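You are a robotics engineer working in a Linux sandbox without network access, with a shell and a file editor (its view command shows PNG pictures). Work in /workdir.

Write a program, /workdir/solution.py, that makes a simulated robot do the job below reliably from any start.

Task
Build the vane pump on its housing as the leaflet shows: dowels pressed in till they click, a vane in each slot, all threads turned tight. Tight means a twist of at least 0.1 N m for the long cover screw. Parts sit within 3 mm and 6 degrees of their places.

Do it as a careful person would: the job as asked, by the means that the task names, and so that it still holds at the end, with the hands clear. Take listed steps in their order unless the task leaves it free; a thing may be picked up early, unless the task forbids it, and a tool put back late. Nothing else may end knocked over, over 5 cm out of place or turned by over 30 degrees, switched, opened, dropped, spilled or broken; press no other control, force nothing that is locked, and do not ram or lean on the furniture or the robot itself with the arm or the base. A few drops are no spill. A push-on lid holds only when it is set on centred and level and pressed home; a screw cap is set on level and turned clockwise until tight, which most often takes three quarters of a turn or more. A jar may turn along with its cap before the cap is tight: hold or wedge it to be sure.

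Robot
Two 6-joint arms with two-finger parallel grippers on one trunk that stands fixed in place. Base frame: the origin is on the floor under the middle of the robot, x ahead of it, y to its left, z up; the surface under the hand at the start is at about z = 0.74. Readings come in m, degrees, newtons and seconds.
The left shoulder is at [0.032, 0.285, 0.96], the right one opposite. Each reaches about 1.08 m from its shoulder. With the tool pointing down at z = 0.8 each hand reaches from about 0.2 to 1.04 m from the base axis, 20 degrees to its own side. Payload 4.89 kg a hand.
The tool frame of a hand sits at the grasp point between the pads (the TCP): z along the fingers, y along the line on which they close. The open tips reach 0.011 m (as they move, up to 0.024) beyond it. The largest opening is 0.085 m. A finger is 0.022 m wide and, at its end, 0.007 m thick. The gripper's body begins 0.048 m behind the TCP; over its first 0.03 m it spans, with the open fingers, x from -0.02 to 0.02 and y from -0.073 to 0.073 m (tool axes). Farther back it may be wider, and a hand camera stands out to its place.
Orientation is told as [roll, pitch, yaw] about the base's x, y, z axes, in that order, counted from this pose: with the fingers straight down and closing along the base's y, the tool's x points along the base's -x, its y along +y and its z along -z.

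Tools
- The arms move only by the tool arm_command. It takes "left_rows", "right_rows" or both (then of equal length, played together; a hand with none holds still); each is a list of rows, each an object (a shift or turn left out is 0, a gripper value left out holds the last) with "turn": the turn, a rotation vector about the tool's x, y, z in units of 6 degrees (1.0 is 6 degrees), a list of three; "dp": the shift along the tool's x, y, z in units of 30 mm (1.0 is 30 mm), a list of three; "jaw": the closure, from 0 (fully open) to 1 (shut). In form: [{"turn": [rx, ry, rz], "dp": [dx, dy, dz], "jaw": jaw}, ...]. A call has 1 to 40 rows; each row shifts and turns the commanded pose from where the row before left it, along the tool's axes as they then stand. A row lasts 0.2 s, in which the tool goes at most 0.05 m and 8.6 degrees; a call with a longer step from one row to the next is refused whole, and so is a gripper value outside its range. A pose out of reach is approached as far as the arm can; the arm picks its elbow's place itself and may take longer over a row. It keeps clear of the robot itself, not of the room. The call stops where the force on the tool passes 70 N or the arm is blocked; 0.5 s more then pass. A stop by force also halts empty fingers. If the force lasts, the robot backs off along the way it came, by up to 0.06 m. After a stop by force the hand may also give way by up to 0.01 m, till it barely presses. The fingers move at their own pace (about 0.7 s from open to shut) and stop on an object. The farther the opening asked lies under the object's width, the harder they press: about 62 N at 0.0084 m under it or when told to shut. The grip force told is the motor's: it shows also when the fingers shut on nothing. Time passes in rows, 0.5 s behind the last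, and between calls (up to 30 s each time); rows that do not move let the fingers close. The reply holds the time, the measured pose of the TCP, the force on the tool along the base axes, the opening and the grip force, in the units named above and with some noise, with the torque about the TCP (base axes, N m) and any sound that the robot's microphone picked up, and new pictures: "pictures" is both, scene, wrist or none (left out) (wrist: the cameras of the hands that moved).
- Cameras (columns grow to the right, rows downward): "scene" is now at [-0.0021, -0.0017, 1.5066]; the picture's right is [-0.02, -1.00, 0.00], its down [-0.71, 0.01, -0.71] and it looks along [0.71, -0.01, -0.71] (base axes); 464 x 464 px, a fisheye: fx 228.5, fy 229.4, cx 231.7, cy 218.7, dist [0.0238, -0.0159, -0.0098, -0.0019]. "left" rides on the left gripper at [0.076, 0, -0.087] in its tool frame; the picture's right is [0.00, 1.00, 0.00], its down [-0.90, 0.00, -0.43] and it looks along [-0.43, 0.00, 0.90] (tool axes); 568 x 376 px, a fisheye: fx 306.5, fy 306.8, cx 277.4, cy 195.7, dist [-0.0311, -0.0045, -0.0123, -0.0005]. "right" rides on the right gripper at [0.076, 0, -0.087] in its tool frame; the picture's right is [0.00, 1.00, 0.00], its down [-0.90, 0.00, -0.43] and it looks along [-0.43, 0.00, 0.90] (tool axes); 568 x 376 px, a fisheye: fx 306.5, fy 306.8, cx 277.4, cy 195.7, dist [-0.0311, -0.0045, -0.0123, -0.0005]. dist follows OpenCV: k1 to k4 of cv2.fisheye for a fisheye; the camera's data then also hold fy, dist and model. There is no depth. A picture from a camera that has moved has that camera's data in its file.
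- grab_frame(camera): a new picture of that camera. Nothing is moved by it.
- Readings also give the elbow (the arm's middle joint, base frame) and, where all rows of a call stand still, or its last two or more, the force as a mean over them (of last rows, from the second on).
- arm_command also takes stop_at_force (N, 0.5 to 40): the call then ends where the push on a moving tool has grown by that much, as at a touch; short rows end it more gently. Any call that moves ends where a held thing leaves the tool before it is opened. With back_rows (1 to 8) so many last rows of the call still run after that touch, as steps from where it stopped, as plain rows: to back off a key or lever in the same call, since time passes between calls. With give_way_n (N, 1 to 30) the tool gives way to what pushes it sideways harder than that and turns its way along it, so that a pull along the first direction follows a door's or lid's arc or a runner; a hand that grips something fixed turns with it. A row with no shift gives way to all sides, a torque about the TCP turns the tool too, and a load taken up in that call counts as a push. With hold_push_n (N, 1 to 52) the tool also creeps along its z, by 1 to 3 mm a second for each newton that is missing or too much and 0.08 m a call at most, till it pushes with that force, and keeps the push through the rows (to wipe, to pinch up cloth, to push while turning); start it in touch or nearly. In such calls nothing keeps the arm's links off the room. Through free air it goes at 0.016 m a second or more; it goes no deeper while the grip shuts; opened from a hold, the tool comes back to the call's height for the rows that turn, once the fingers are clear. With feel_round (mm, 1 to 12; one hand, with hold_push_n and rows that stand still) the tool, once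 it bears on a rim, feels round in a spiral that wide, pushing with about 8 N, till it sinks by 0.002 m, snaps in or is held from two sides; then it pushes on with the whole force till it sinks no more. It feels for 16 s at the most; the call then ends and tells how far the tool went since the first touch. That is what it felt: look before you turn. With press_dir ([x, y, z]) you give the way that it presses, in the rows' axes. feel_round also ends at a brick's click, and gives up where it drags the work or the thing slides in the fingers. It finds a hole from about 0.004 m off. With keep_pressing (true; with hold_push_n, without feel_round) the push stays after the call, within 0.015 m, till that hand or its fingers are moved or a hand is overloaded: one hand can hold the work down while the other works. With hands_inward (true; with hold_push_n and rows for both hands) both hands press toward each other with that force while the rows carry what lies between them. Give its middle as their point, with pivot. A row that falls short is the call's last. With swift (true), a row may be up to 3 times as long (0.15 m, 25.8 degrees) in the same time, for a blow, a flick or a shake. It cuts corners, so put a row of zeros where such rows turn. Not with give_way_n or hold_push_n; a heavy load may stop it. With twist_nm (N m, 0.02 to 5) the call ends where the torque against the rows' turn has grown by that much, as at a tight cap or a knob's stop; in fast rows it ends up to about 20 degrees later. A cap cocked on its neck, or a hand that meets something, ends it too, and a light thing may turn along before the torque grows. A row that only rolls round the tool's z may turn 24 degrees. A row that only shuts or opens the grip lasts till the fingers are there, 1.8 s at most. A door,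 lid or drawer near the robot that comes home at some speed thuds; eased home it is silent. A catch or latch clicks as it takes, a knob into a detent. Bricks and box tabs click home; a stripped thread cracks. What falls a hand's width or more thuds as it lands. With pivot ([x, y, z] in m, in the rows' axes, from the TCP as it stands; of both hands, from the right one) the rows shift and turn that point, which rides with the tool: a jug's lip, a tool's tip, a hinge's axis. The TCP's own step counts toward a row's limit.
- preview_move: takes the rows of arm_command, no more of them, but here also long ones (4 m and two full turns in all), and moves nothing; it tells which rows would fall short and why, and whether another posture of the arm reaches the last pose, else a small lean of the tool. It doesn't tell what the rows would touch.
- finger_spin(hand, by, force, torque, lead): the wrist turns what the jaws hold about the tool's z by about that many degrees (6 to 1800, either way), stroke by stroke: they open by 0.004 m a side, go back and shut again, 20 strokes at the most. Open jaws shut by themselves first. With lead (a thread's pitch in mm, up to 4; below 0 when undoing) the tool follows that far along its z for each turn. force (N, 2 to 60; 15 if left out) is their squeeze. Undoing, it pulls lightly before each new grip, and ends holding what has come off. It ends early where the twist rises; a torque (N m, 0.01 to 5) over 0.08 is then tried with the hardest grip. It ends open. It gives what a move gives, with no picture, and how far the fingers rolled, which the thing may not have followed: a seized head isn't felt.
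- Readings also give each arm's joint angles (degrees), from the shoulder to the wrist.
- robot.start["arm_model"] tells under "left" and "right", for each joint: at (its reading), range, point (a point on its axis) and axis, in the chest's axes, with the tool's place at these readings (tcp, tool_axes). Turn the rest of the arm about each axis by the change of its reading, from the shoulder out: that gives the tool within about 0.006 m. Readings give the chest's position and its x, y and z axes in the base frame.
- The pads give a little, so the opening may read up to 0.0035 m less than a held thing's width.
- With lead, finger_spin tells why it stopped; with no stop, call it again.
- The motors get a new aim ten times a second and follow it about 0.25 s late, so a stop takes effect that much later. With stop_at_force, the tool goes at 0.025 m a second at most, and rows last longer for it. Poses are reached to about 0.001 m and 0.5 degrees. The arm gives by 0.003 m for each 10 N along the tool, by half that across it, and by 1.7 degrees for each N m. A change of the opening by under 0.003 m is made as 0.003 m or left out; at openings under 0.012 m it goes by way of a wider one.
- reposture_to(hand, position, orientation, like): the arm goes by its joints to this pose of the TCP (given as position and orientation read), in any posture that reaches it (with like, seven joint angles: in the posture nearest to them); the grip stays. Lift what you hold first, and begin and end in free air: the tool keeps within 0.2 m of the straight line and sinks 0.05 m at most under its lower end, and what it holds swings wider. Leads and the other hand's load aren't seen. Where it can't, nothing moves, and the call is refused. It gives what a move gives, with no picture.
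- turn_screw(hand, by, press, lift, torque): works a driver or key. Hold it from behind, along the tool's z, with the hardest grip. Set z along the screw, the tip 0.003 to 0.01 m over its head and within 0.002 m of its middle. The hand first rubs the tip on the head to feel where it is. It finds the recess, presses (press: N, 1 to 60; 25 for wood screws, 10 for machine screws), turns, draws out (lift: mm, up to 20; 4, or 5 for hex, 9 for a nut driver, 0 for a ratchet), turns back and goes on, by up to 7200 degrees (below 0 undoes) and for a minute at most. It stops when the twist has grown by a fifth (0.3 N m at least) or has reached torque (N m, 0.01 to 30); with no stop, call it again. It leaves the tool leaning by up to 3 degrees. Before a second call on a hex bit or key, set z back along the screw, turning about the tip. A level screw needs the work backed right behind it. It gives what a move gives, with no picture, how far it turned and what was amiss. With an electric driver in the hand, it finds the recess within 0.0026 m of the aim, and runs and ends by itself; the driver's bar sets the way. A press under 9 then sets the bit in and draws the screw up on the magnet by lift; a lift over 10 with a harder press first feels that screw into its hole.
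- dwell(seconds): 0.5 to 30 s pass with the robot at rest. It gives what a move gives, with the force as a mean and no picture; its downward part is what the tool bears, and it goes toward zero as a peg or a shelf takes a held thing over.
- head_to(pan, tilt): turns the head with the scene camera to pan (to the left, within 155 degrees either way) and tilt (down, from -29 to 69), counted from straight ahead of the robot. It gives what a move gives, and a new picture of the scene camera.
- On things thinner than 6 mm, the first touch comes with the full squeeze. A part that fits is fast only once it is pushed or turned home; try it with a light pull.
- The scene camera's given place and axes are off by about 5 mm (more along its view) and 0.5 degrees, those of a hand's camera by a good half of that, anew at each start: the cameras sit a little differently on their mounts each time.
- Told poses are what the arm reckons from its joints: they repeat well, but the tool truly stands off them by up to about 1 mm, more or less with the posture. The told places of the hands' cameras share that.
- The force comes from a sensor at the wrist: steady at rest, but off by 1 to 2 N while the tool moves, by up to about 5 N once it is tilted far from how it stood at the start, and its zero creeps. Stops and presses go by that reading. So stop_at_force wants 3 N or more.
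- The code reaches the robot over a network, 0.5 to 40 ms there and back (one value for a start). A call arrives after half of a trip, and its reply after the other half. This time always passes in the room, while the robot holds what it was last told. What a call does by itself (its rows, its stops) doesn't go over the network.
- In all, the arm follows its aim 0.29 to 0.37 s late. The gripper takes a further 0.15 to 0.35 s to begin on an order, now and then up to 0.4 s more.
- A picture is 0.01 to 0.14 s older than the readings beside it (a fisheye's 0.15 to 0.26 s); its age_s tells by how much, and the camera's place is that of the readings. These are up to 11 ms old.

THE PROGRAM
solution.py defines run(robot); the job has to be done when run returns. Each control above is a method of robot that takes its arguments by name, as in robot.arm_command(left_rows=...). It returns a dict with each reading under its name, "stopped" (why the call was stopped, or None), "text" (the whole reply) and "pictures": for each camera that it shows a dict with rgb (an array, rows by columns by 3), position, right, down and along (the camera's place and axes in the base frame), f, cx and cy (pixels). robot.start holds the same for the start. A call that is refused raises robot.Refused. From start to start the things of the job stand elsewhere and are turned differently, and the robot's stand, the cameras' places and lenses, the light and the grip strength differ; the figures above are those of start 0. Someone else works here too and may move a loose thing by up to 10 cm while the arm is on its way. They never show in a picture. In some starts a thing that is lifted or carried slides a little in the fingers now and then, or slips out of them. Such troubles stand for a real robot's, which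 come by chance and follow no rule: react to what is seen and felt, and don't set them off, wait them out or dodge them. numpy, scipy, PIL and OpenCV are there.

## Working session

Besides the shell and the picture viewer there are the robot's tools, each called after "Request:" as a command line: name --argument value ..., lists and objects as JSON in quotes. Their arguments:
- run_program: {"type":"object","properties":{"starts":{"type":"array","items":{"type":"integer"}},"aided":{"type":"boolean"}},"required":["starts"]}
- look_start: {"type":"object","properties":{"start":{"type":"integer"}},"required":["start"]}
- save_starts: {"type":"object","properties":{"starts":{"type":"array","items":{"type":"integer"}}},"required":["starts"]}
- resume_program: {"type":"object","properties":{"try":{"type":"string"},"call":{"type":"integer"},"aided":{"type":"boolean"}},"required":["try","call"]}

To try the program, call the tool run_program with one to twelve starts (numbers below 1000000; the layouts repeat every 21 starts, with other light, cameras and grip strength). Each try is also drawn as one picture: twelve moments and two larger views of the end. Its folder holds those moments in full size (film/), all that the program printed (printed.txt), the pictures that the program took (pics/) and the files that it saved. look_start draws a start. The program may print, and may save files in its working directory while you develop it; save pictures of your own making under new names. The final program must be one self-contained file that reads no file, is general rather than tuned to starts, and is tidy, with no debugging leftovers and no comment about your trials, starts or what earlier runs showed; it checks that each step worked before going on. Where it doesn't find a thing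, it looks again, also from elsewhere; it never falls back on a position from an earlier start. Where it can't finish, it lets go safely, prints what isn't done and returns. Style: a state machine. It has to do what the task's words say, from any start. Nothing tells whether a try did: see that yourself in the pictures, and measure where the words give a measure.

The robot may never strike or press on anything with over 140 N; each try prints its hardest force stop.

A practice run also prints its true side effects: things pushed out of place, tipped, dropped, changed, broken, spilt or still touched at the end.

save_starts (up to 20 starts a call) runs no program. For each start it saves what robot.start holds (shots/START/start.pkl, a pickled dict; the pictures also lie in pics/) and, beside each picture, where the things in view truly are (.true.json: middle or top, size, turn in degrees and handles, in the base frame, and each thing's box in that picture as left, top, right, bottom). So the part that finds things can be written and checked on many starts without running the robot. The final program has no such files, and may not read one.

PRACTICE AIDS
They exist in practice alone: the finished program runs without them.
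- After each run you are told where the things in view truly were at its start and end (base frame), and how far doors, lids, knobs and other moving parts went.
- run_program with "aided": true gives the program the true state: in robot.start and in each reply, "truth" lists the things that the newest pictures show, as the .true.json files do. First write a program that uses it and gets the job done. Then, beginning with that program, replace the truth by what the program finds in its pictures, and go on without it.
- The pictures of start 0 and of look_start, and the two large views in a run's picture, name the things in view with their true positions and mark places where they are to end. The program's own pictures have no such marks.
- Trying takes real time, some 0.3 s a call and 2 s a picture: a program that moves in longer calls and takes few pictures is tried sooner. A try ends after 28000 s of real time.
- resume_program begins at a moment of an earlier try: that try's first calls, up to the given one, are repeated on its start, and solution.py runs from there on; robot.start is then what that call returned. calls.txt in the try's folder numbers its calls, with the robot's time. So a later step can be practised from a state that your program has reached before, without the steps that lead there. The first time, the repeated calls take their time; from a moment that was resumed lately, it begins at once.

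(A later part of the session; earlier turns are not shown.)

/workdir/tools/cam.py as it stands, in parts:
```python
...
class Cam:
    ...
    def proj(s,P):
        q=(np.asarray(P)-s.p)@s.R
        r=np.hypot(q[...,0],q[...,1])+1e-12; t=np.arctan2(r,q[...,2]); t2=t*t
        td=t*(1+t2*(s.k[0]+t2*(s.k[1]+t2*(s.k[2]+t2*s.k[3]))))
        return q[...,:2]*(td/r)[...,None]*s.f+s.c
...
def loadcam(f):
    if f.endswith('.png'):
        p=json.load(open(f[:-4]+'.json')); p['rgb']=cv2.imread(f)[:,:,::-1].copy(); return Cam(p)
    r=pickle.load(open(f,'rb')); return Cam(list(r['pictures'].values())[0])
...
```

View /workdir/view/a.png

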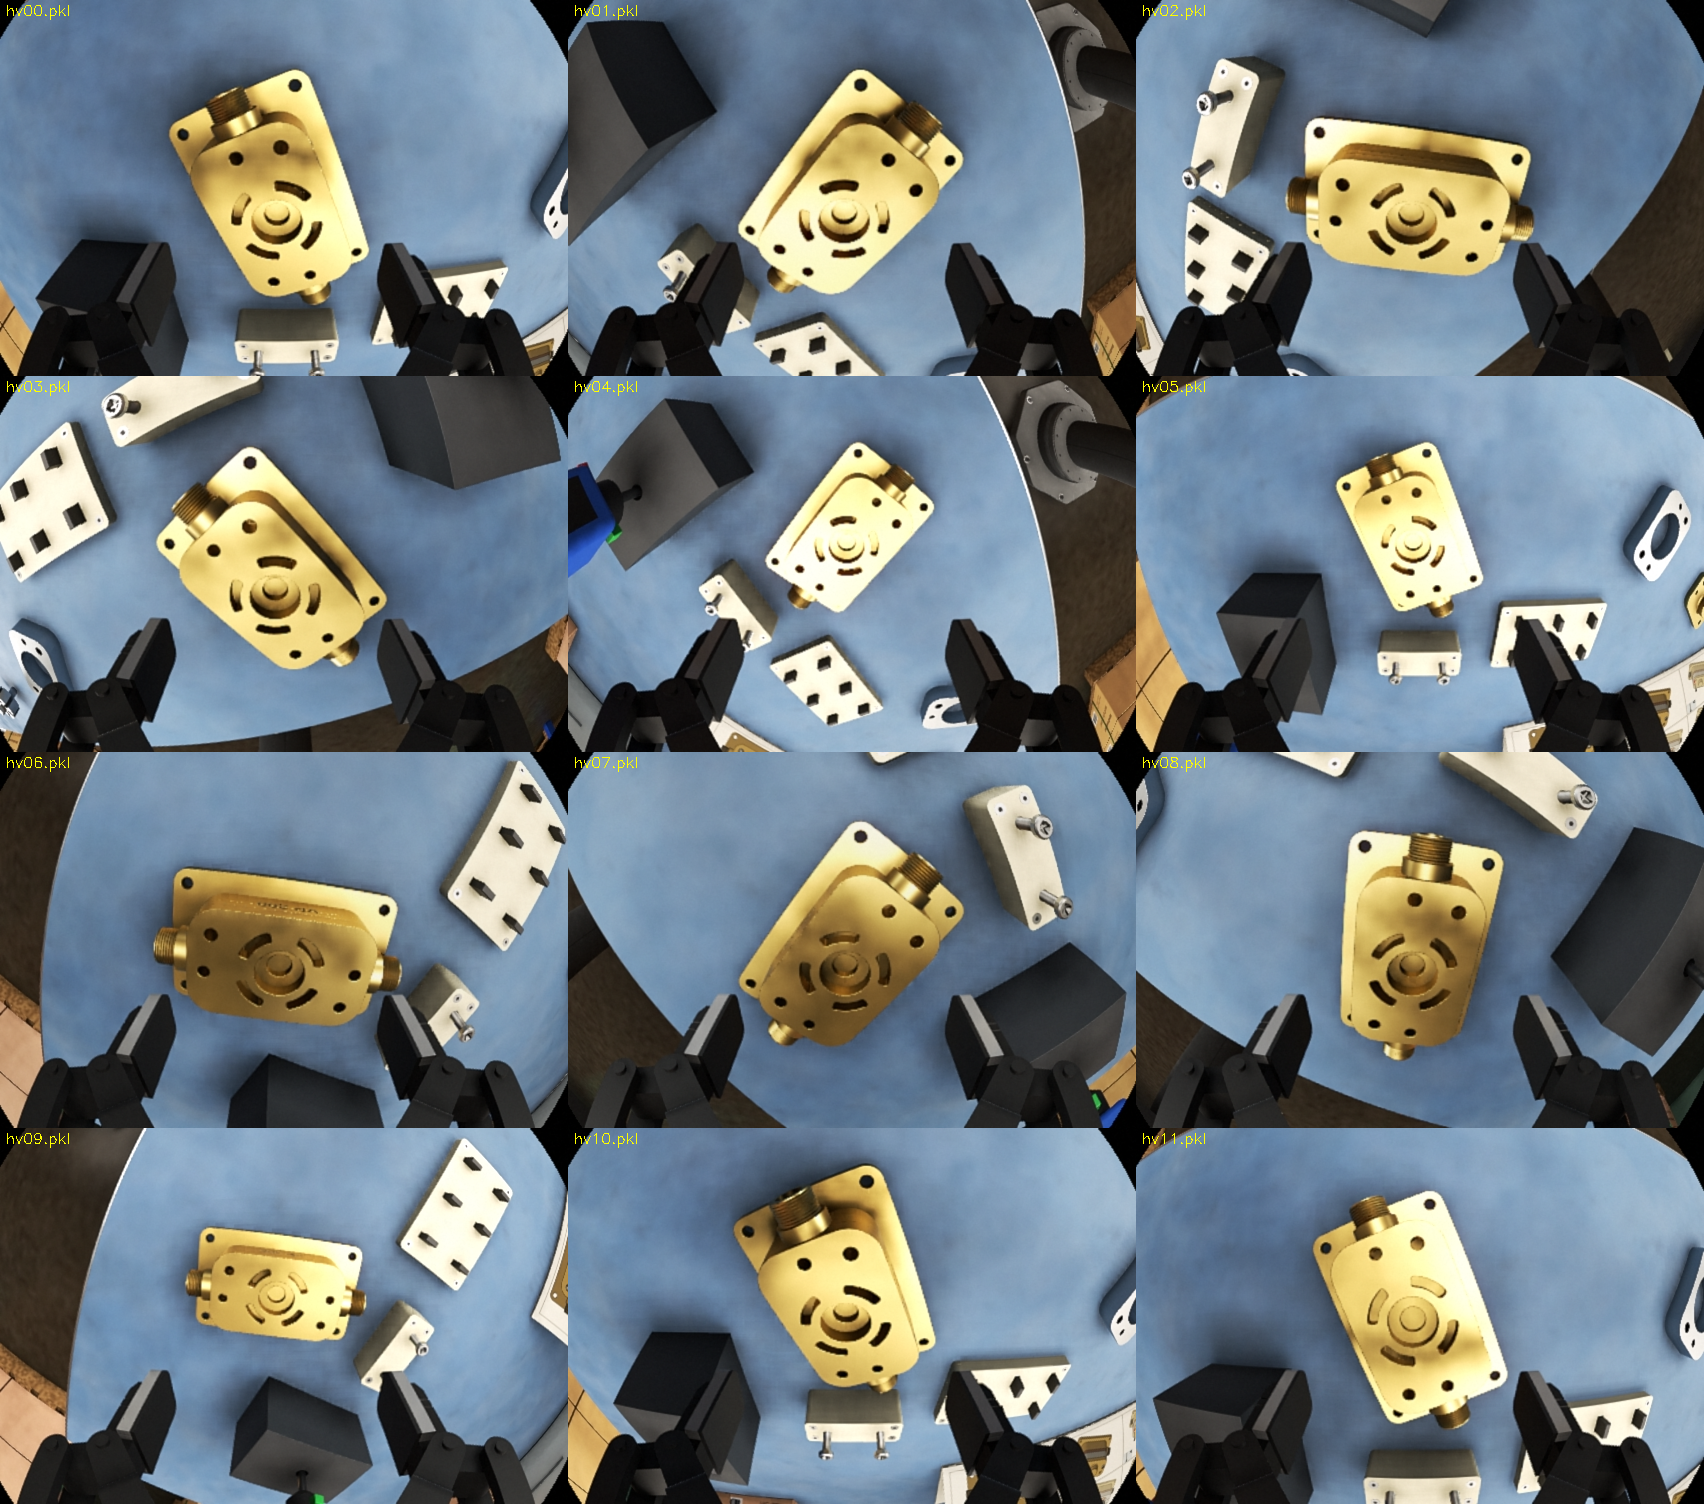

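View /workdir/view/b.png

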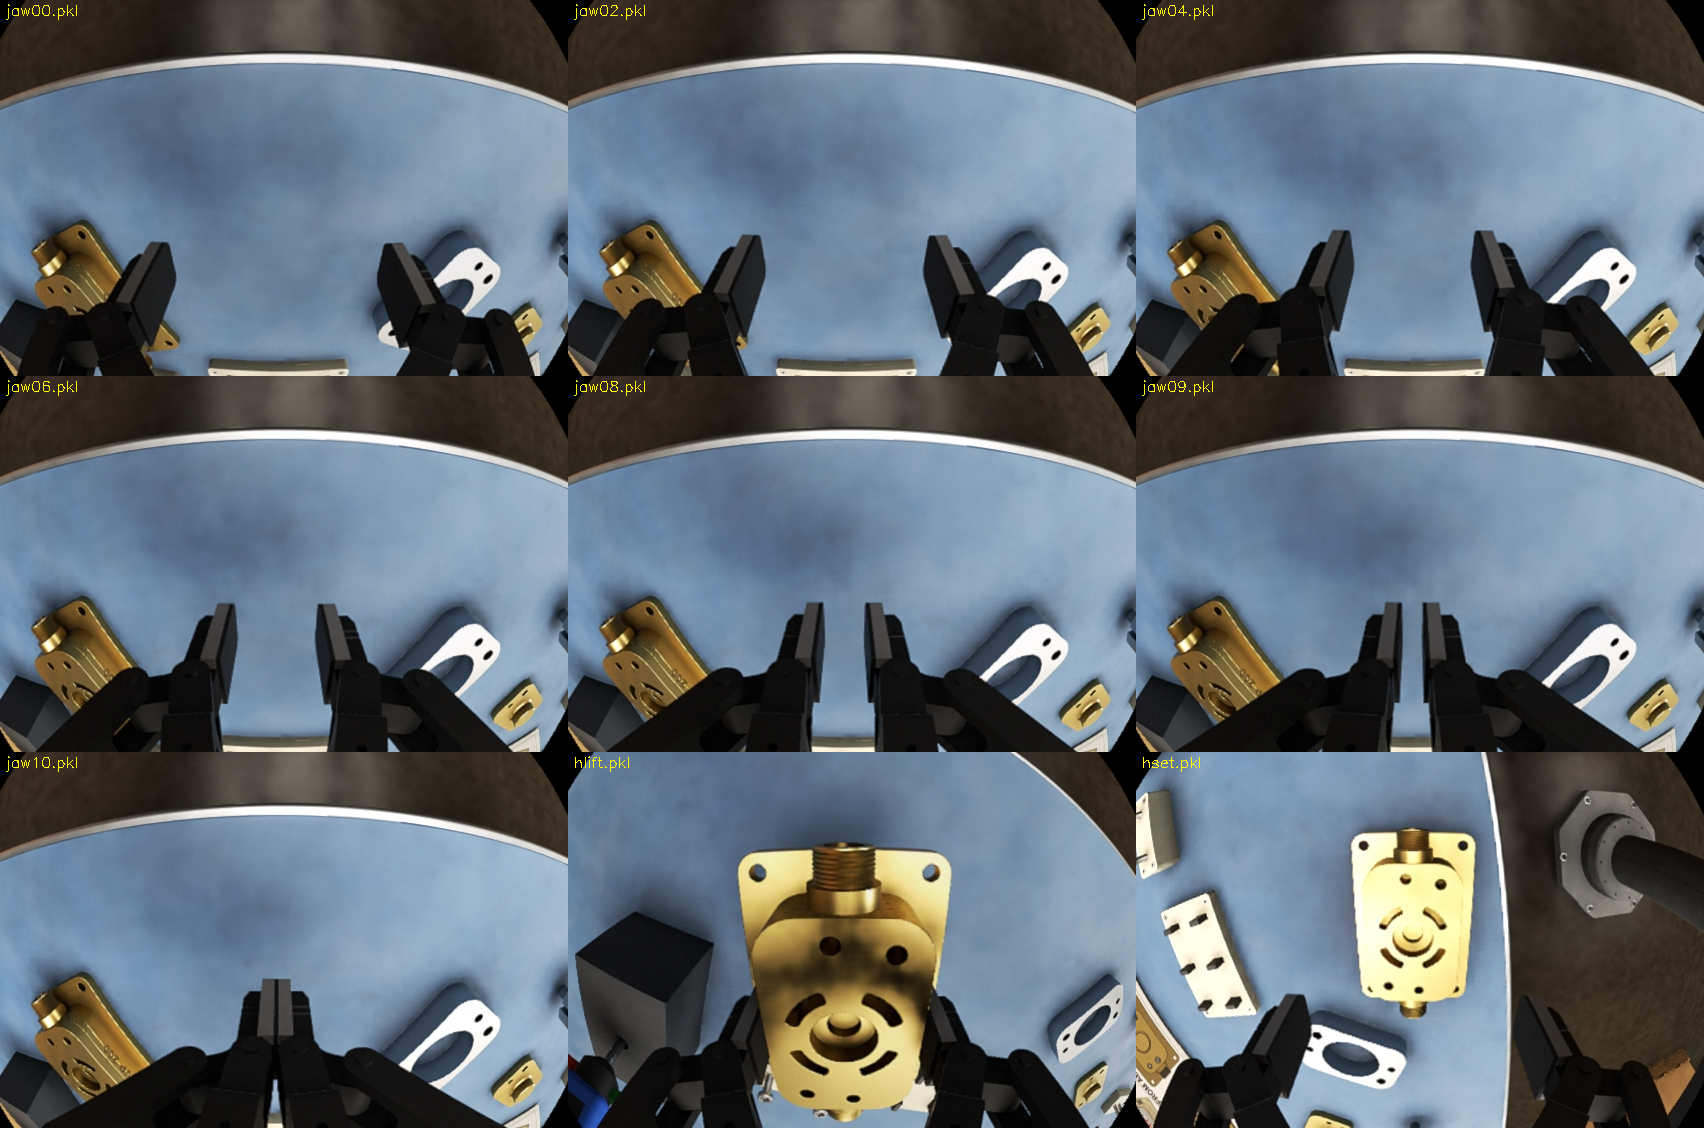

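```bash
cd /workdir; cat > tools/edge.py <<'E'
import numpy as np, cv2, pickle, copy
from scipy.spatial.transform import Rotation as Rot
from scipy.optimize import least_squares
from cam import *
def arc(cx,cy,z,r,a0=0,a1=360,n=24,ry=None,sgn=1):
    a=np.radians(a0+(a1-a0)*(np.arange(n)+.5)/n); ry=r if ry is None else ry
    P=np.stack([cx+r*np.cos(a),cy+ry*np.sin(a),np.full(n,z*1.0)],1)
    T=sgn*np.stack([-r*np.sin(a),ry*np.cos(a),0*a],1); T/=np.linalg.norm(T,axis=1)[:,None]
    return np.hstack([P,T])
def line(a,b,n):
    a,b=np.array(a,float),np.array(b,float); t=(np.arange(n)+.5)/n
    return np.hstack([a+t[:,None]*(b-a),np.tile((b-a)/np.linalg.norm(b-a),(n,1))])
def rrect(L,W,r,z,nl=30,nw=16,nc=8):
    a,b=L/2,W/2
    return np.vstack([line((a,-b+r,z),(a,b-r,z),nw),arc(a-r,b-r,z,r,0,90,nc),line((a-r,b,z),(r-a,b,z),nl),arc(r-a,b-r,z,r,90,180,nc),
      line((-a,b-r,z),(-a,r-b,z),nw),arc(r-a,r-b,z,r,180,270,nc),line((r-a,-b,z),(a-r,-b,z),nl),arc(a-r,r-b,z,r,270,360,nc)])
def kid(r0,r1,z,half=20):
    return np.vstack([np.vstack([arc(0,0,z,r0,a-half,a+half,10),arc(0,0,z,r1,a-half,a+half,12,sgn=-1)]) for a in (45,135,225,315)])
def place(E,x,y,z,yaw,rx=0,ry=0):
    R=Rot.from_euler('xyz',[rx,ry,yaw],degrees=True).as_matrix()
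    return E[:,:3]@R.T+[x,y,z],E[:,3:6]@R.T
def measure(c,P,T,reach):
    uv=c.proj(P); t=c.proj(P+1e-1*T)-uv; t/=np.linalg.norm(t,axis=1)[:,None]; n=np.stack([-t[:,1],t[:,0]],1)
    s=np.arange(-reach-1,reach+1.01,0.25)
    img=c.rgb.astype(np.float32)
    prof=0
    for o in (-0.7,0,0.7):
        q=(uv[:,None]+s[None,:,None]*n[:,None]+o*t[:,None]).astype(np.float32)
        prof=prof+cv2.remap(img,q[...,0],q[...,1],cv2.INTER_CUBIC)/3
    d=(prof[:,6:]-prof[:,:-6]); g=np.linalg.norm(d,axis=2); s=s[3:-3]
    i=np.argmax(g[:,1:-1]*(1-0.3*(s[1:-1]/reach)**2),1)+1; k=np.arange(len(i))
    a,b,cc=g[k,i-1],g[k,i],g[k,i+1]
    ok=(b>=a*0.98)&(b>=cc*0.98)&(b>20)&(i>1)&(i<len(s)-2)
    off=s[i]+0.25*np.clip(0.5*(a-cc)/np.minimum(a-2*b+cc,-1e-6),-1,1)
    return uv+off[:,None]*n,n,ok,np.sign(d[k,i].sum(1)),b
def shifted(c,d):
    c2=copy.copy(c); c2.p=c.p+c.R@np.array(d[:3]); c2.R=c.R@Rot.from_rotvec(np.radians(d[3:6])).as_matrix(); return c2
def mm(c): 
    c=copy.copy(c); c.p=c.p*1000; return c
def draw(c,P,uv=None,ok=None,S=3):
    im=cv2.resize(c.rgb[:,:,::-1],None,fx=S,fy=S,interpolation=cv2.INTER_CUBIC)
    q=c.proj(P)
    for p in q: cv2.circle(im,tuple(np.round(((p+.5)*S-.5)*16).astype(int)),14,(0,0,255),-1,cv2.LINE_AA,4)
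    if uv is not None:
        for p in uv[ok]: cv2.circle(im,tuple(np.round(((p+.5)*S-.5)*16).astype(int)),10,(0,255,0),-1,cv2.LINE_AA,4)
    return im
E
cat > tools/ba1.py <<'E'
import sys;sys.path.insert(0,'tools')
from edge import *
d='runs/005_start0/'
cams=[mm(loadcam(d+'hv%02d.pkl'%i)) for i in range(12)]
G=dict(L=92,W=58,r=14,dx=34,dy=16,dr=3.2,sx=37,sy=4,sr=3,k0=18,k1=22,rr=12.3,FL=124,FW=80,fr=7,fz=6,fx=54,fy=32,fhr=3.3)
names=list(G)
def model(g):
    z=34
    return np.vstack([rrect(g['L'],g['W'],g['r'],z)]+[arc(s*g['dx'],-s*g['dy'],z,g['dr'],sgn=-1) for s in (1,-1)]+[arc(s*g['sx'],s*g['sy'],z,g['sr'],sgn=-1) for s in (1,-1)]+[kid(g['k0'],g['k1'],z,17),arc(0,0,z,g['rr'],n=48,sgn=-1),rrect(g['FL'],g['FW'],g['fr'],g['fz'])]+[arc(a*g['fx'],b*g['fy'],g['fz'],g['fhr'],sgn=-1) for a in(1,-1) for b in (1,-1)])
def visible(c,P,x):
    R=Rot.from_euler('z',x[3],degrees=True).as_matrix(); L=(P-x[:3])@R; C=(c.p-x[:3])@R
    ok=np.ones(len(P),bool)
    for z,a,b in [(34,48,31),(25,48,31),(15,48,31),(28,67,11),(18,67,12)]:
        t=(z-L[:,2])/(C[2]-L[:,2]); Q=L+t[:,None]*(C-L)
        ok&=~((t>0.01)&(abs(Q[:,0])<a)&(abs(Q[:,1])<b))
    uv=c.proj(P); ok&=~((uv[:,1]>236)&(abs(uv[:,0]-277)>95))
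    return ok
x=np.r_[760,-256,740,22,np.zeros(6),0,[G[n] for n in names]]
for it,(reach,geo) in enumerate([(6,0),(4,0),(4,1),(3,1),(2,1),(1.5,1),(1.5,1)]):
    g=dict(zip(names,x[11:])); P,T=place(model(g),*x[:4]); obs=[]
    for c in cams:
        c2=shifted(c,x[4:10]); uv,n,ok,sg,b=measure(c2,P,T,reach); ok&=visible(c2,P,x); obs.append((uv,n,ok,sg))
    def res(v):
        xx=v if geo else np.r_[v,x[11:]]
        P,T=place(model(dict(zip(names,xx[11:]))),*xx[:4])
        return np.concatenate([(((shifted(c,xx[4:10]).proj(P)-uv)*n).sum(1)-xx[10]*sg)[ok] for c,(uv,n,ok,sg) in zip(cams,obs)])
    r=least_squares(res,x if geo else x[:11],loss='cauchy',f_scale=0.25*reach/1.5,diff_step=None)
    x=r.x if geo else np.r_[r.x,x[11:]]
    print(it,np.round(x[:11],2),'med',np.median(abs(r.fun)),len(r.fun))
print({n:round(v,2) for n,v in zip(names,x[11:])})
g=dict(zip(names,x[11:]));E=model(g)
for c,(uv,n,ok,sg) in zip(cams,obs):
    c2=shifted(c,x[4:10])
    for free in (3,4):
        def res(v):
            v=np.r_[v,0]
            P,T=place(E,x[0]+v[0],x[1]+v[1],x[2]+v[3],x[3]+v[2]); return (((c2.proj(P)-uv)*n).sum(1)-x[10]*sg)[ok]
        r=least_squares(res,np.zeros(free),loss='cauchy',f_scale=0.25); print(np.round(r.x,2),round(np.median(abs(r.fun)),3),end='   ')
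    print()
P,T=place(E,*x[:4])
cv2.imwrite('view/a.png',np.hstack([draw(shifted(cams[i],x[4:10]),P,obs[i][0],obs[i][2],3)[150:950,420:1260] for i in (1,6)]))
E
time python3 tools/ba1.py
```

```text
0 [ 7.5946e+02 -2.5622e+02  7.4167e+02  2.2190e+01  5.9000e-01  2.6000e-01
  1.6600e+00 -1.9000e-01 -6.0000e-02 -1.4000e-01 -1.0000e-02] med 0.43566851624490305 5625
1 [ 7.5946e+02 -2.5622e+02  7.4180e+02  2.2200e+01  5.7000e-01  3.3000e-01
  1.6700e+00 -1.9000e-01 -5.0000e-02 -1.5000e-01 -1.0000e-01] med 0.37538578185286264 5601
2 [ 7.5946e+02 -2.5622e+02  7.4158e+02  2.2210e+01  5.9000e-01  2.1000e-01
  2.1400e+00 -2.2000e-01 -6.0000e-02 -1.7000e-01 -1.4000e-01] med 0.2742977914269882 5598
3 [ 7.5946e+02 -2.5622e+02  7.4160e+02  2.2130e+01  7.0000e-01  2.3000e-01
  2.2000e+00 -2.2000e-01 -9.0000e-02 -1.0000e-01 -1.4000e-01] med 0.26363691439226633 5587
4 [ 7.5945e+02 -2.5622e+02  7.4162e+02  2.2070e+01  7.8000e-01  2.2000e-01
  2.1900e+00 -2.2000e-01 -1.2000e-01 -4.0000e-02 -1.4000e-01] med 0.25584314295430677 5489
5 [ 7.5944e+02 -2.5622e+02  7.4156e+02  2.2010e+01  8.8000e-01  2.0000e-01
  2.2600e+00 -2.2000e-01 -1.5000e-01  1.0000e-02 -1.2000e-01] med 0.22904950411524588 5146
6 [ 7.5944e+02 -2.5622e+02  7.4158e+02  2.1980e+01  9.2000e-01  2.1000e-01
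  2.2300e+00 -2.2000e-01 -1.7000e-01  3.0000e-02 -1.3000e-01] med 0.23227664985798097 5165
{'L': np.float64(91.9), 'W': np.float64(57.91), 'r': np.float64(15.31), 'dx': np.float64(33.98), 'dy': np.float64(16.0), 'dr': np.float64(3.11), 'sx': np.float64(36.96), 'sy': np.float64(3.98), 'sr': np.float64(2.94), 'k0': np.float64(16.99), 'k1': np.float64(21.96), 'rr': np.float64(12.23), 'FL': np.float64(123.8), 'FW': np.float64(79.92), 'fr': np.float64(8.2), 'fz': np.float64(7.18), 'fx': np.float64(53.95), 'fy': np.float64(31.91), 'fhr': np.float64(3.12)}
[0.02 0.1  0.05] 0.203   [ 0.14  0.1   0.05 -0.25] 0.169   
[ 0.04 -0.03 -0.05] 0.175   [ 0.04 -0.01 -0.05 -0.06] 0.169   
[ 0.03 -0.09 -0.15] 0.205   [ 0.05 -0.17 -0.14  0.17] 0.203   
[ 0.01  0.1  -0.1 ] 0.184   [ 0.1   0.05 -0.11  0.27] 0.186   
[ 0.07  0.03 -0.07] 0.202   [ 0.05  0.   -0.07  0.16] 0.196   
[-0.18 -0.03  0.01] 0.181   [-0.21 -0.02  0.01  0.15] 0.174   
[ 0.19 -0.02  0.08] 0.191   [ 0.21 -0.07  0.07 -0.1 ] 0.183   
[0.05 0.15 0.13] 0.211   [0.07 0.19 0.14 0.11] 0.201   
[-0.09 -0.13  0.03] 0.202   [-0.02 -0.09  0.04  0.19] 0.198   
[-0.13 -0.11  0.09] 0.206   [-0.13 -0.11  0.09  0.01] 0.201   
[ 0.03  0.03 -0.01] 0.295   [ 0.42  0.09  0.01 -0.63] 0.187   
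[-0.   -0.03 -0.  ] 0.191   [-0.01 -0.03 -0.    0.02] 0.187   
real	0m3.385s
user	0m5.739s
sys	0m0.092s
```

View /workdir/view/a.png

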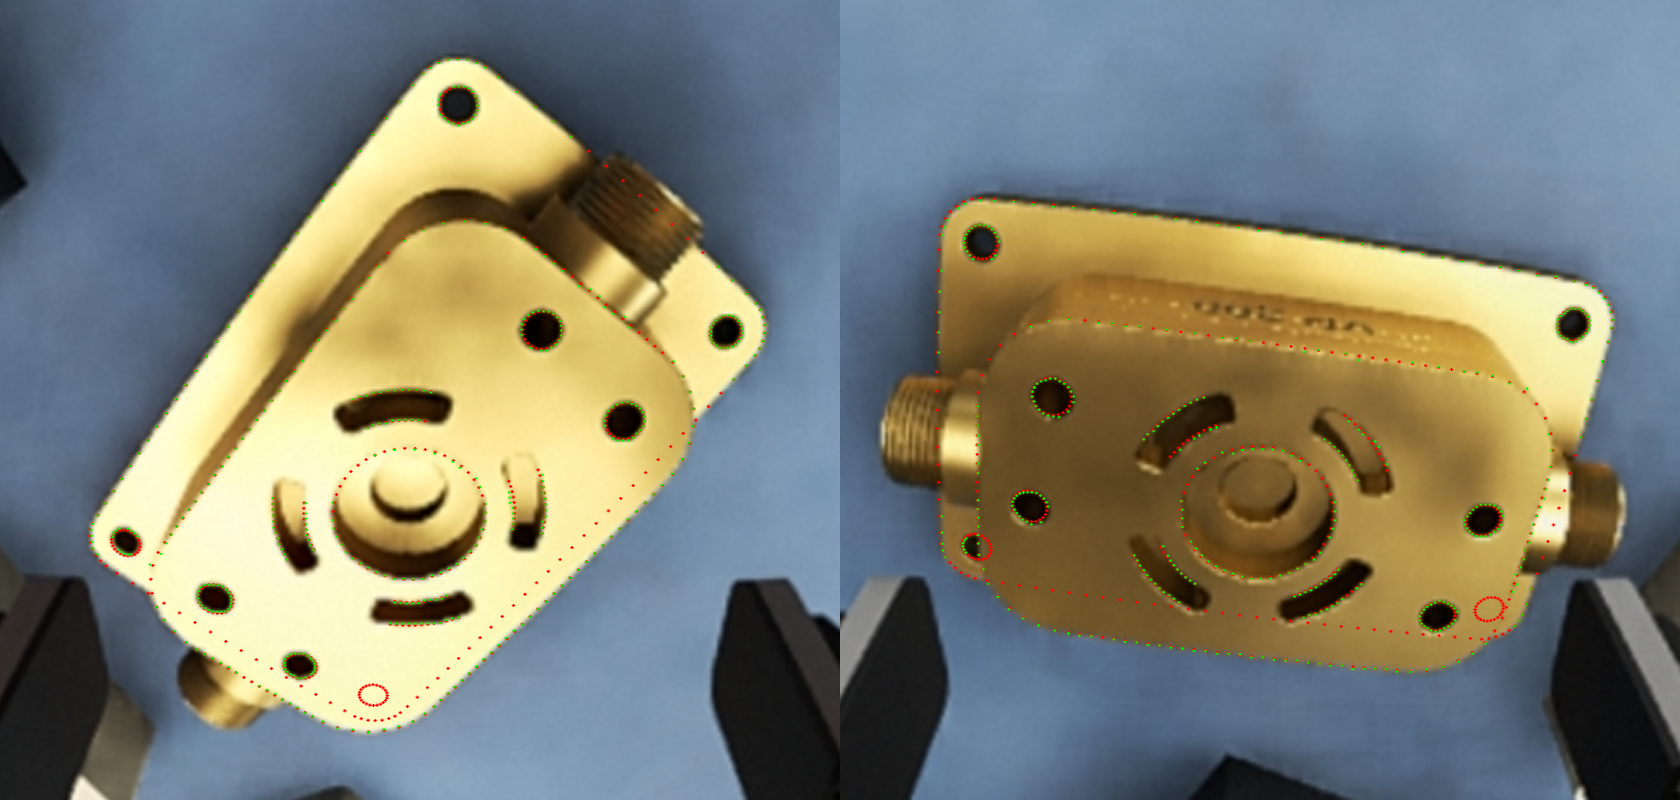

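```bash
cd /workdir; cat > dev/base.py <<'E'
import numpy as np, cv2, pickle
from scipy.spatial.transform import Rotation as Rot
R0=np.diag([-1.,1.,-1.])
def ori2R(o): return Rot.from_euler('xyz',o,degrees=True).as_matrix()@R0
def down(yaw=0,pitch=0,roll=0): return Rot.from_euler('z',yaw,degrees=True).as_matrix()@Rot.from_euler('y',pitch,degrees=True).as_matrix()@Rot.from_euler('x',roll,degrees=True).as_matrix()@R0
class Bot:
    def __init__(s,robot):
        s.r=robot; s.last=robot.start; s.aim={h:s.pose(h) for h in('left','right')}
    def pose(s,h):
        return np.array(s.last[h+'_position']),ori2R(s.last[h+'_orientation'])
    def rows(s,p0,R_0,p1,R_1,step=0.045,ang=8.,jaw=None):
        rv=Rot.from_matrix(R_0.T@R_1).as_rotvec()
        n=max(1,int(np.ceil(max(np.linalg.norm(p1-p0)/step,np.degrees(np.linalg.norm(rv))/ang))))
        out=[];R=R_0
        for i in range(n):
            r={'turn':list(np.degrees(rv)/n/6),'dp':list(R.T@(p1-p0)/n/0.03)}
            if jaw is not None:r['jaw']=jaw
            out.append(r);R=R@Rot.from_rotvec(rv/n).as_matrix()
        return out
    def cmd(s,h,rows,**k):
        s.last=s.r.arm_command(**{h+'_rows':rows},**k); return s.last
    def go(s,h,p,R=None,step=0.045,ang=8.,jaw=None,still=2,**k):
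        p0,R_0=s.aim[h]; R=R_0 if R is None else R; p=np.array(p,float)
        rows=s.rows(p0,R_0,p,R,step,ang,jaw)+[{}]*(0 if k else still)
        s.aim[h]=(p,R)
        while rows:
            s.cmd(h,rows[:40],**k); rows=rows[40:]
            if s.last['stopped']: print('STOP',s.last['stopped'][:90]); s.aim[h]=s.pose(h); break
        return s.last
    def shot(s,h,name=None):
        r=s.r.grab_frame(camera=h)
        pic=r['pictures'][h]
        if name: pickle.dump(r,open(name+'.pkl','wb'))
        return pic
    def pr(s,h,t):
        L=s.last; print(t,L['time'],L[h+'_position'],L[h+'_orientation'],'F',L[h+'_contact_force'],L[h+'_wrist_torque'],L[h+'_opening'],L[h+'_gripper_force'],'err',np.round((s.pose(h)[0]-s.aim[h][0])*1000,2),[l for l in L['text'].split('\n') if 'sound' in l or 'click' in l])
CAM_P=np.array([0.076,0,-0.087]); CAM_A=np.array([-0.427,0,0.9043])
def look_pose(target,dist,R):
    return np.array(target)-dist*(R@CAM_A)-R@CAM_P
E
cat dev/base.py > solution.py; cat >> solution.py <<'E'
def run(robot):
    b=Bot(robot); h='left'
    def views(h,name,t,d=0.135,L=((0,0),(70,0),(140,0),(-70,0),(-140,0),(0,-20))):
        for k,(yaw,pitch) in enumerate(L):
            R=down(yaw,pitch); p=look_pose(t,d/0.9,R)
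            if abs(yaw-b.last[h+'_orientation'][2])>170: b.go(h,p,down(0,0))
            b.go(h,p,R); b.pr(h,name); b.shot(h,'%s%d'%(name,k))
    b.go(h,[0.70,0.3,0.88],down())
    for i in range(8):
        b.go(h,b.aim[h][0]+[0,0,-0.002],still=0); b.pr(h,'dz2')
    for i in range(8):
        b.go(h,b.aim[h][0]+[0.0003,0.0002,-0.002],still=0); b.pr(h,'dz2+')
    for i in range(4):
        b.go(h,b.aim[h][0]+[0,0,0.004],still=0); b.pr(h,'up4'); b.cmd(h,[{}]); b.pr(h,'  still')
    views(h,'plate',[0.737,0.361,0.748])
    b.go(h,[0.78,0.36,0.88],down())
    views(h,'dowel',[0.87,0.35,0.79],0.13,((0,0),(60,0),(-60,0),(0,-30),(0,-60)))
    views(h,'seal',[0.979,0.449,0.748],0.14,((0,-20),(40,-25),(-40,-25)))
    b.go(h,[0.85,0.3,0.88],down())
    views(h,'cover',[0.838,0.147,0.752])
    views(h,'rotor',[0.715,0.138,0.78],0.13,((0,0),(70,0),(140,0),(-70,0),(-140,0),(0,-20),(0,-55)))
    b.go(h,[0.72,0.1,0.88],down())
    views(h,'ring',[0.747,-0.01,0.76])
    b.go(h,[0.87,0.358,0.87],down(),jaw=0.7)
    b.go(h,[0.87,0.358,0.809]); b.cmd(h,[{'jaw':1}]); b.pr(h,'grip'); b.shot(h,'dgrip')
    b.go(h,[0.87,0.358,0.84],step=0.005); b.pr(h,'lift'); b.shot(h,'dlift')
    b.go(h,[0.70,0.02,0.95]); b.shot(h,'dheld')
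    h='right'
    views(h,'housing',[0.76,-0.256,0.774],0.135,((0,0),(-70,0),(-140,0),(0,-20)))
    b.go(h,[0.8,-0.2,0.88],down())
    views(h,'screw',[0.87,-0.235,0.79],0.13,((0,0),(-30,0),(0,-30),(0,-50)))
    b.go(h,[0.72,-0.2,0.90],down())
    views(h,'vane',[0.86,-0.12,0.764],0.135,((0,0),(60,0),(-60,0),(0,-30)))
    b.go(h,[0.7,-0.3,0.95],down(90))
    R=down(90,-64.7); b.go(h,look_pose([0.70,0.02,0.92],0.17,R),R); b.shot(h,'dside')
    b.go(h,[0.7,-0.3,1.05],down(0))
    views(h,'driver',[0.85,-0.37,0.966],0.16,((0,0),(60,0),(-60,0),(0,-20)))
    b.go(h,[0.70,-0.37,1.05],down(0))
    R=down(0,-55); b.go(h,look_pose([0.85,-0.37,0.87],0.22,R),R); b.shot(h,'driverside')
    b.go(h,[0.65,-0.37,1.05],down(0))
    h='left'; b.go(h,[0.87,0.358,0.84]); b.go(h,[0.87,0.358,0.809],step=0.003,stop_at_force=8); b.pr(h,'back'); b.cmd(h,[{'jaw':0.7}]); b.go(h,[0.87,0.358,0.9])
E
```

```text
(no output)
```

Request:
run_program --starts '[0]'

```text
start 0: the program ran to its end; ended at 223 s after 152 calls; force stops 0; side effects: none; picture: runs/006_start0/film.png
truly, at the start (base frame, m): vane pump housing middle [0.76, -0.256, 0.757], turned -158.0 degrees; lip seal middle [0.979, 0.449, 0.744], turned 163.0 degrees; bronze port plate middle [0.737, 0.361, 0.744], turned -107.0 degrees; cam ring middle [0.747, -0.01, 0.75], turned -33.0 degrees; slotted rotor middle [0.715, 0.138, 0.765], turned 98.0 degrees; carbon vane middle [0.84, -0.08, 0.754], turned 0.0 degrees; carbon vane middle [0.84, -0.12, 0.754], turned 0.0 degrees; carbon vane middle [0.84, -0.16, 0.754], turned 0.0 degrees; carbon vane middle [0.88, -0.08, 0.754], turned 0.0 degrees; carbon vane middle [0.88, -0.12, 0.754], turned 0.0 degrees; carbon vane middle [0.88, -0.16, 0.754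], turned 0.0 degrees; vane pump cover middle [0.838, 0.147, 0.752], turned -127.0 degrees; stepped dowel middle [0.87, 0.358, 0.776], turned -90.0 degrees; stepped dowel middle [0.87, 0.324, 0.776], turned -90.0 degrees; long cover screw middle [0.87, -0.23, 0.768], turned -90.0 degrees; long cover screw middle [0.87, -0.27, 0.768], turned -90.0 degrees
truly, at the end (base frame, m): vane pump housing middle [0.76, -0.256, 0.757], turned -158.0 degrees; lip seal middle [0.979, 0.449, 0.744], turned 163.0 degrees; bronze port plate middle [0.737, 0.361, 0.744], turned -107.0 degrees; cam ring middle [0.747, -0.01, 0.75], turned -33.0 degrees; slotted rotor middle [0.715, 0.138, 0.765], turned 98.0 degrees; carbon vane middle [0.84, -0.08, 0.754], turned 0.0 degrees; carbon vane middle [0.84, -0.12, 0.754], turned 0.0 degrees; carbon vane middle [0.84, -0.16, 0.754], turned 0.0 degrees; carbon vane middle [0.88, -0.08, 0.754], turned 0.0 degrees; carbon vane middle [0.88, -0.12, 0.754], turned 0.0 degrees; carbon vane middle [0.88, -0.16, 0.754], turned 0.0 degrees; vane pump cover middle [0.838, 0.147, 0.752], turned -127.0 degrees; stepped dowel middle [0.87, 0.358, 0.776], turned -90.0 degrees; stepped dowel middle [0.87, 0.324, 0.776], turned -90.0 degrees; long cover screw middle [0.87, -0.23, 0.768], turned -90.0 degrees; long cover screw middle [0.87, -0.27, 0.768], turned -90.0 degrees
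truly, parts that move: way bar (green end pushed in: it drives in; red: o slides from -5 (shut) to 5 (open) mm: 5 at the start, 5 to 5 on the way, 5 at the end; electric cross screwdriver shaft turns from 0 (shut) to 360 (open) degrees: 0 at the start, 0 to 0 on the way, 0 at the end
 [0.8701, 0.3585, 0.8087] [-0.1, 0.1, -0.2] F [0.5, 0.1, -0.1] [-0.03, 0.07, 0.01] 0.008 61.1 err [ 0.1  0.5 -0.3] []
lift 148.0 [0.871, 0.3584, 0.8391] [-0.1, 0.1, -0.2] F [0.2, -0.5, -0.9] [0.06, 0.05, 0.0] 0.008 61.3 err [ 1.   0.4 -0.9] []
housing 153.2 [0.7717, -0.2558, 0.8214] [-0.1, 0.1, 0.1] F [0.3, -0.5, -0.2] [0.08, 0.03, 0.0] 0.0852 0.0 err [-0.25  0.2  -1.25] []
housing 156.1 [0.7638, -0.2675, 0.8222] [-0.1, 0.0, -69.8] F [0.1, -0.6, 0.4] [0.12, 0.02, -0.01] 0.0852 0.0 err [-0.29 -0.27 -0.45] []
housing 158.9 [0.7512, -0.2631, 0.8222] [0.0, -0.1, -140.0] F [-0.1, -0.1, 1.0] [0.04, -0.03, -0.01] 0.0852 0.2 err [ 0.35  0.58 -0.45] []
housing 163.5 [0.7549, -0.2558, 0.8237] [-0.1, -19.8, -0.1] F [-0.2, -0.4, 0.9] [0.08, 0.04, -0.01] 0.0852 0.1 err [ 0.31  0.2  -0.1 ] []
screw 166.8 [0.8838, -0.2343, 0.8327] [0.1, 0.3, -0.2] F [0.2, -0.4, 0.3] [0.08, 0.02, 0.0] 0.0852 0.1 err [-0.52  0.7  -0.92] []
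screw 168.6 [0.8828, -0.242, 0.8325] [0.0, 0.2, -29.7] F [-0.2, 0.2, 0.2] [-0.01, -0.02, -0.01] 0.0852 0.0 err [ 0.4   0.16 -1.12] []
screw 170.9 [0.8605, -0.2354, 0.8344] [0.0, -29.9, -0.1] F [0.2, -0.4, 0.1] [0.07, 0.05, -0.03] 0.0852 0.2 err [-0.09 -0.4  -0.54] []
screw 172.5 [0.8458, -0.2345, 0.8286] [-0.2, -49.8, 0.1] F [-0.5, -1.7, 1.3] [0.16, 0.12, 0.11] 0.0852 0.1 err [ 0.01  0.5  -0.41] []
vane 177.1 [0.8716, -0.1196, 0.8121] [0.2, 0.0, -0.2] F [0.3, 0.2, 0.6] [-0.02, 0.02, -0.01] 0.0852 0.1 err [-0.35  0.4  -0.55] []
vane 179.7 [0.8661, -0.1093, 0.8119] [0.3, 0.0, 59.9] F [0.7, -0.2, 0.7] [0.04, 0.1, -0.01] 0.0852 0.1 err [ 0.12  0.35 -0.75] []
vane 183.7 [0.8662, -0.1298, 0.812] [0.1, 0.1, -60.2] F [0.0, -0.5, -0.2] [0.08, 0.0, 0.0] 0.0852 0.1 err [ 0.22  0.55 -0.65] []
vane 186.6 [0.8462, -0.1198, 0.8115] [0.0, -30.0, 0.0] F [0.3, -0.6, 1.1] [0.09, 0.12, 0.0] 0.0852 0.0 err [ 0.17  0.2  -0.6 ] []
driver 198.5 [0.8503, -0.3696, 1.039] [0.0, 0.0, 0.1] F [-0.4, 0.4, 0.3] [-0.04, -0.07, 0.0] 0.0852 0.1 err [ 0.21  0.4  -0.76] []
driver 201.1 [0.8504, -0.3696, 1.0389] [0.1, 0.0, 60.0] F [0.5, 0.3, 0.4] [-0.03, 0.06, 0.0] 0.0852 0.1 err [ 0.36  0.32 -0.86] []
driver 205.2 [0.8505, -0.3698, 1.0389] [-0.2, -0.1, -59.9] F [-0.5, -0.6, 0.5] [0.11, -0.08, 0.0] 0.0852 0.1 err [ 0.46  0.28 -0.86] []
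driver 207.8 [0.8258, -0.3692, 1.035] [-0.1, -19.8, 0.0] F [0.2, -0.3, 0.7] [0.06, 0.07, -0.01] 0.0852 0.0 err [ 0.95  0.8  -0.35] []
back 219.9 [0.8706, 0.3584, 0.8086] [0.0, 0.4, -0.2] F [0.5, -0.2, -1.0] [0.01, 0.08, 0.0] 0.008 61.9 err [ 0.6  0.4 -0.4] []
```

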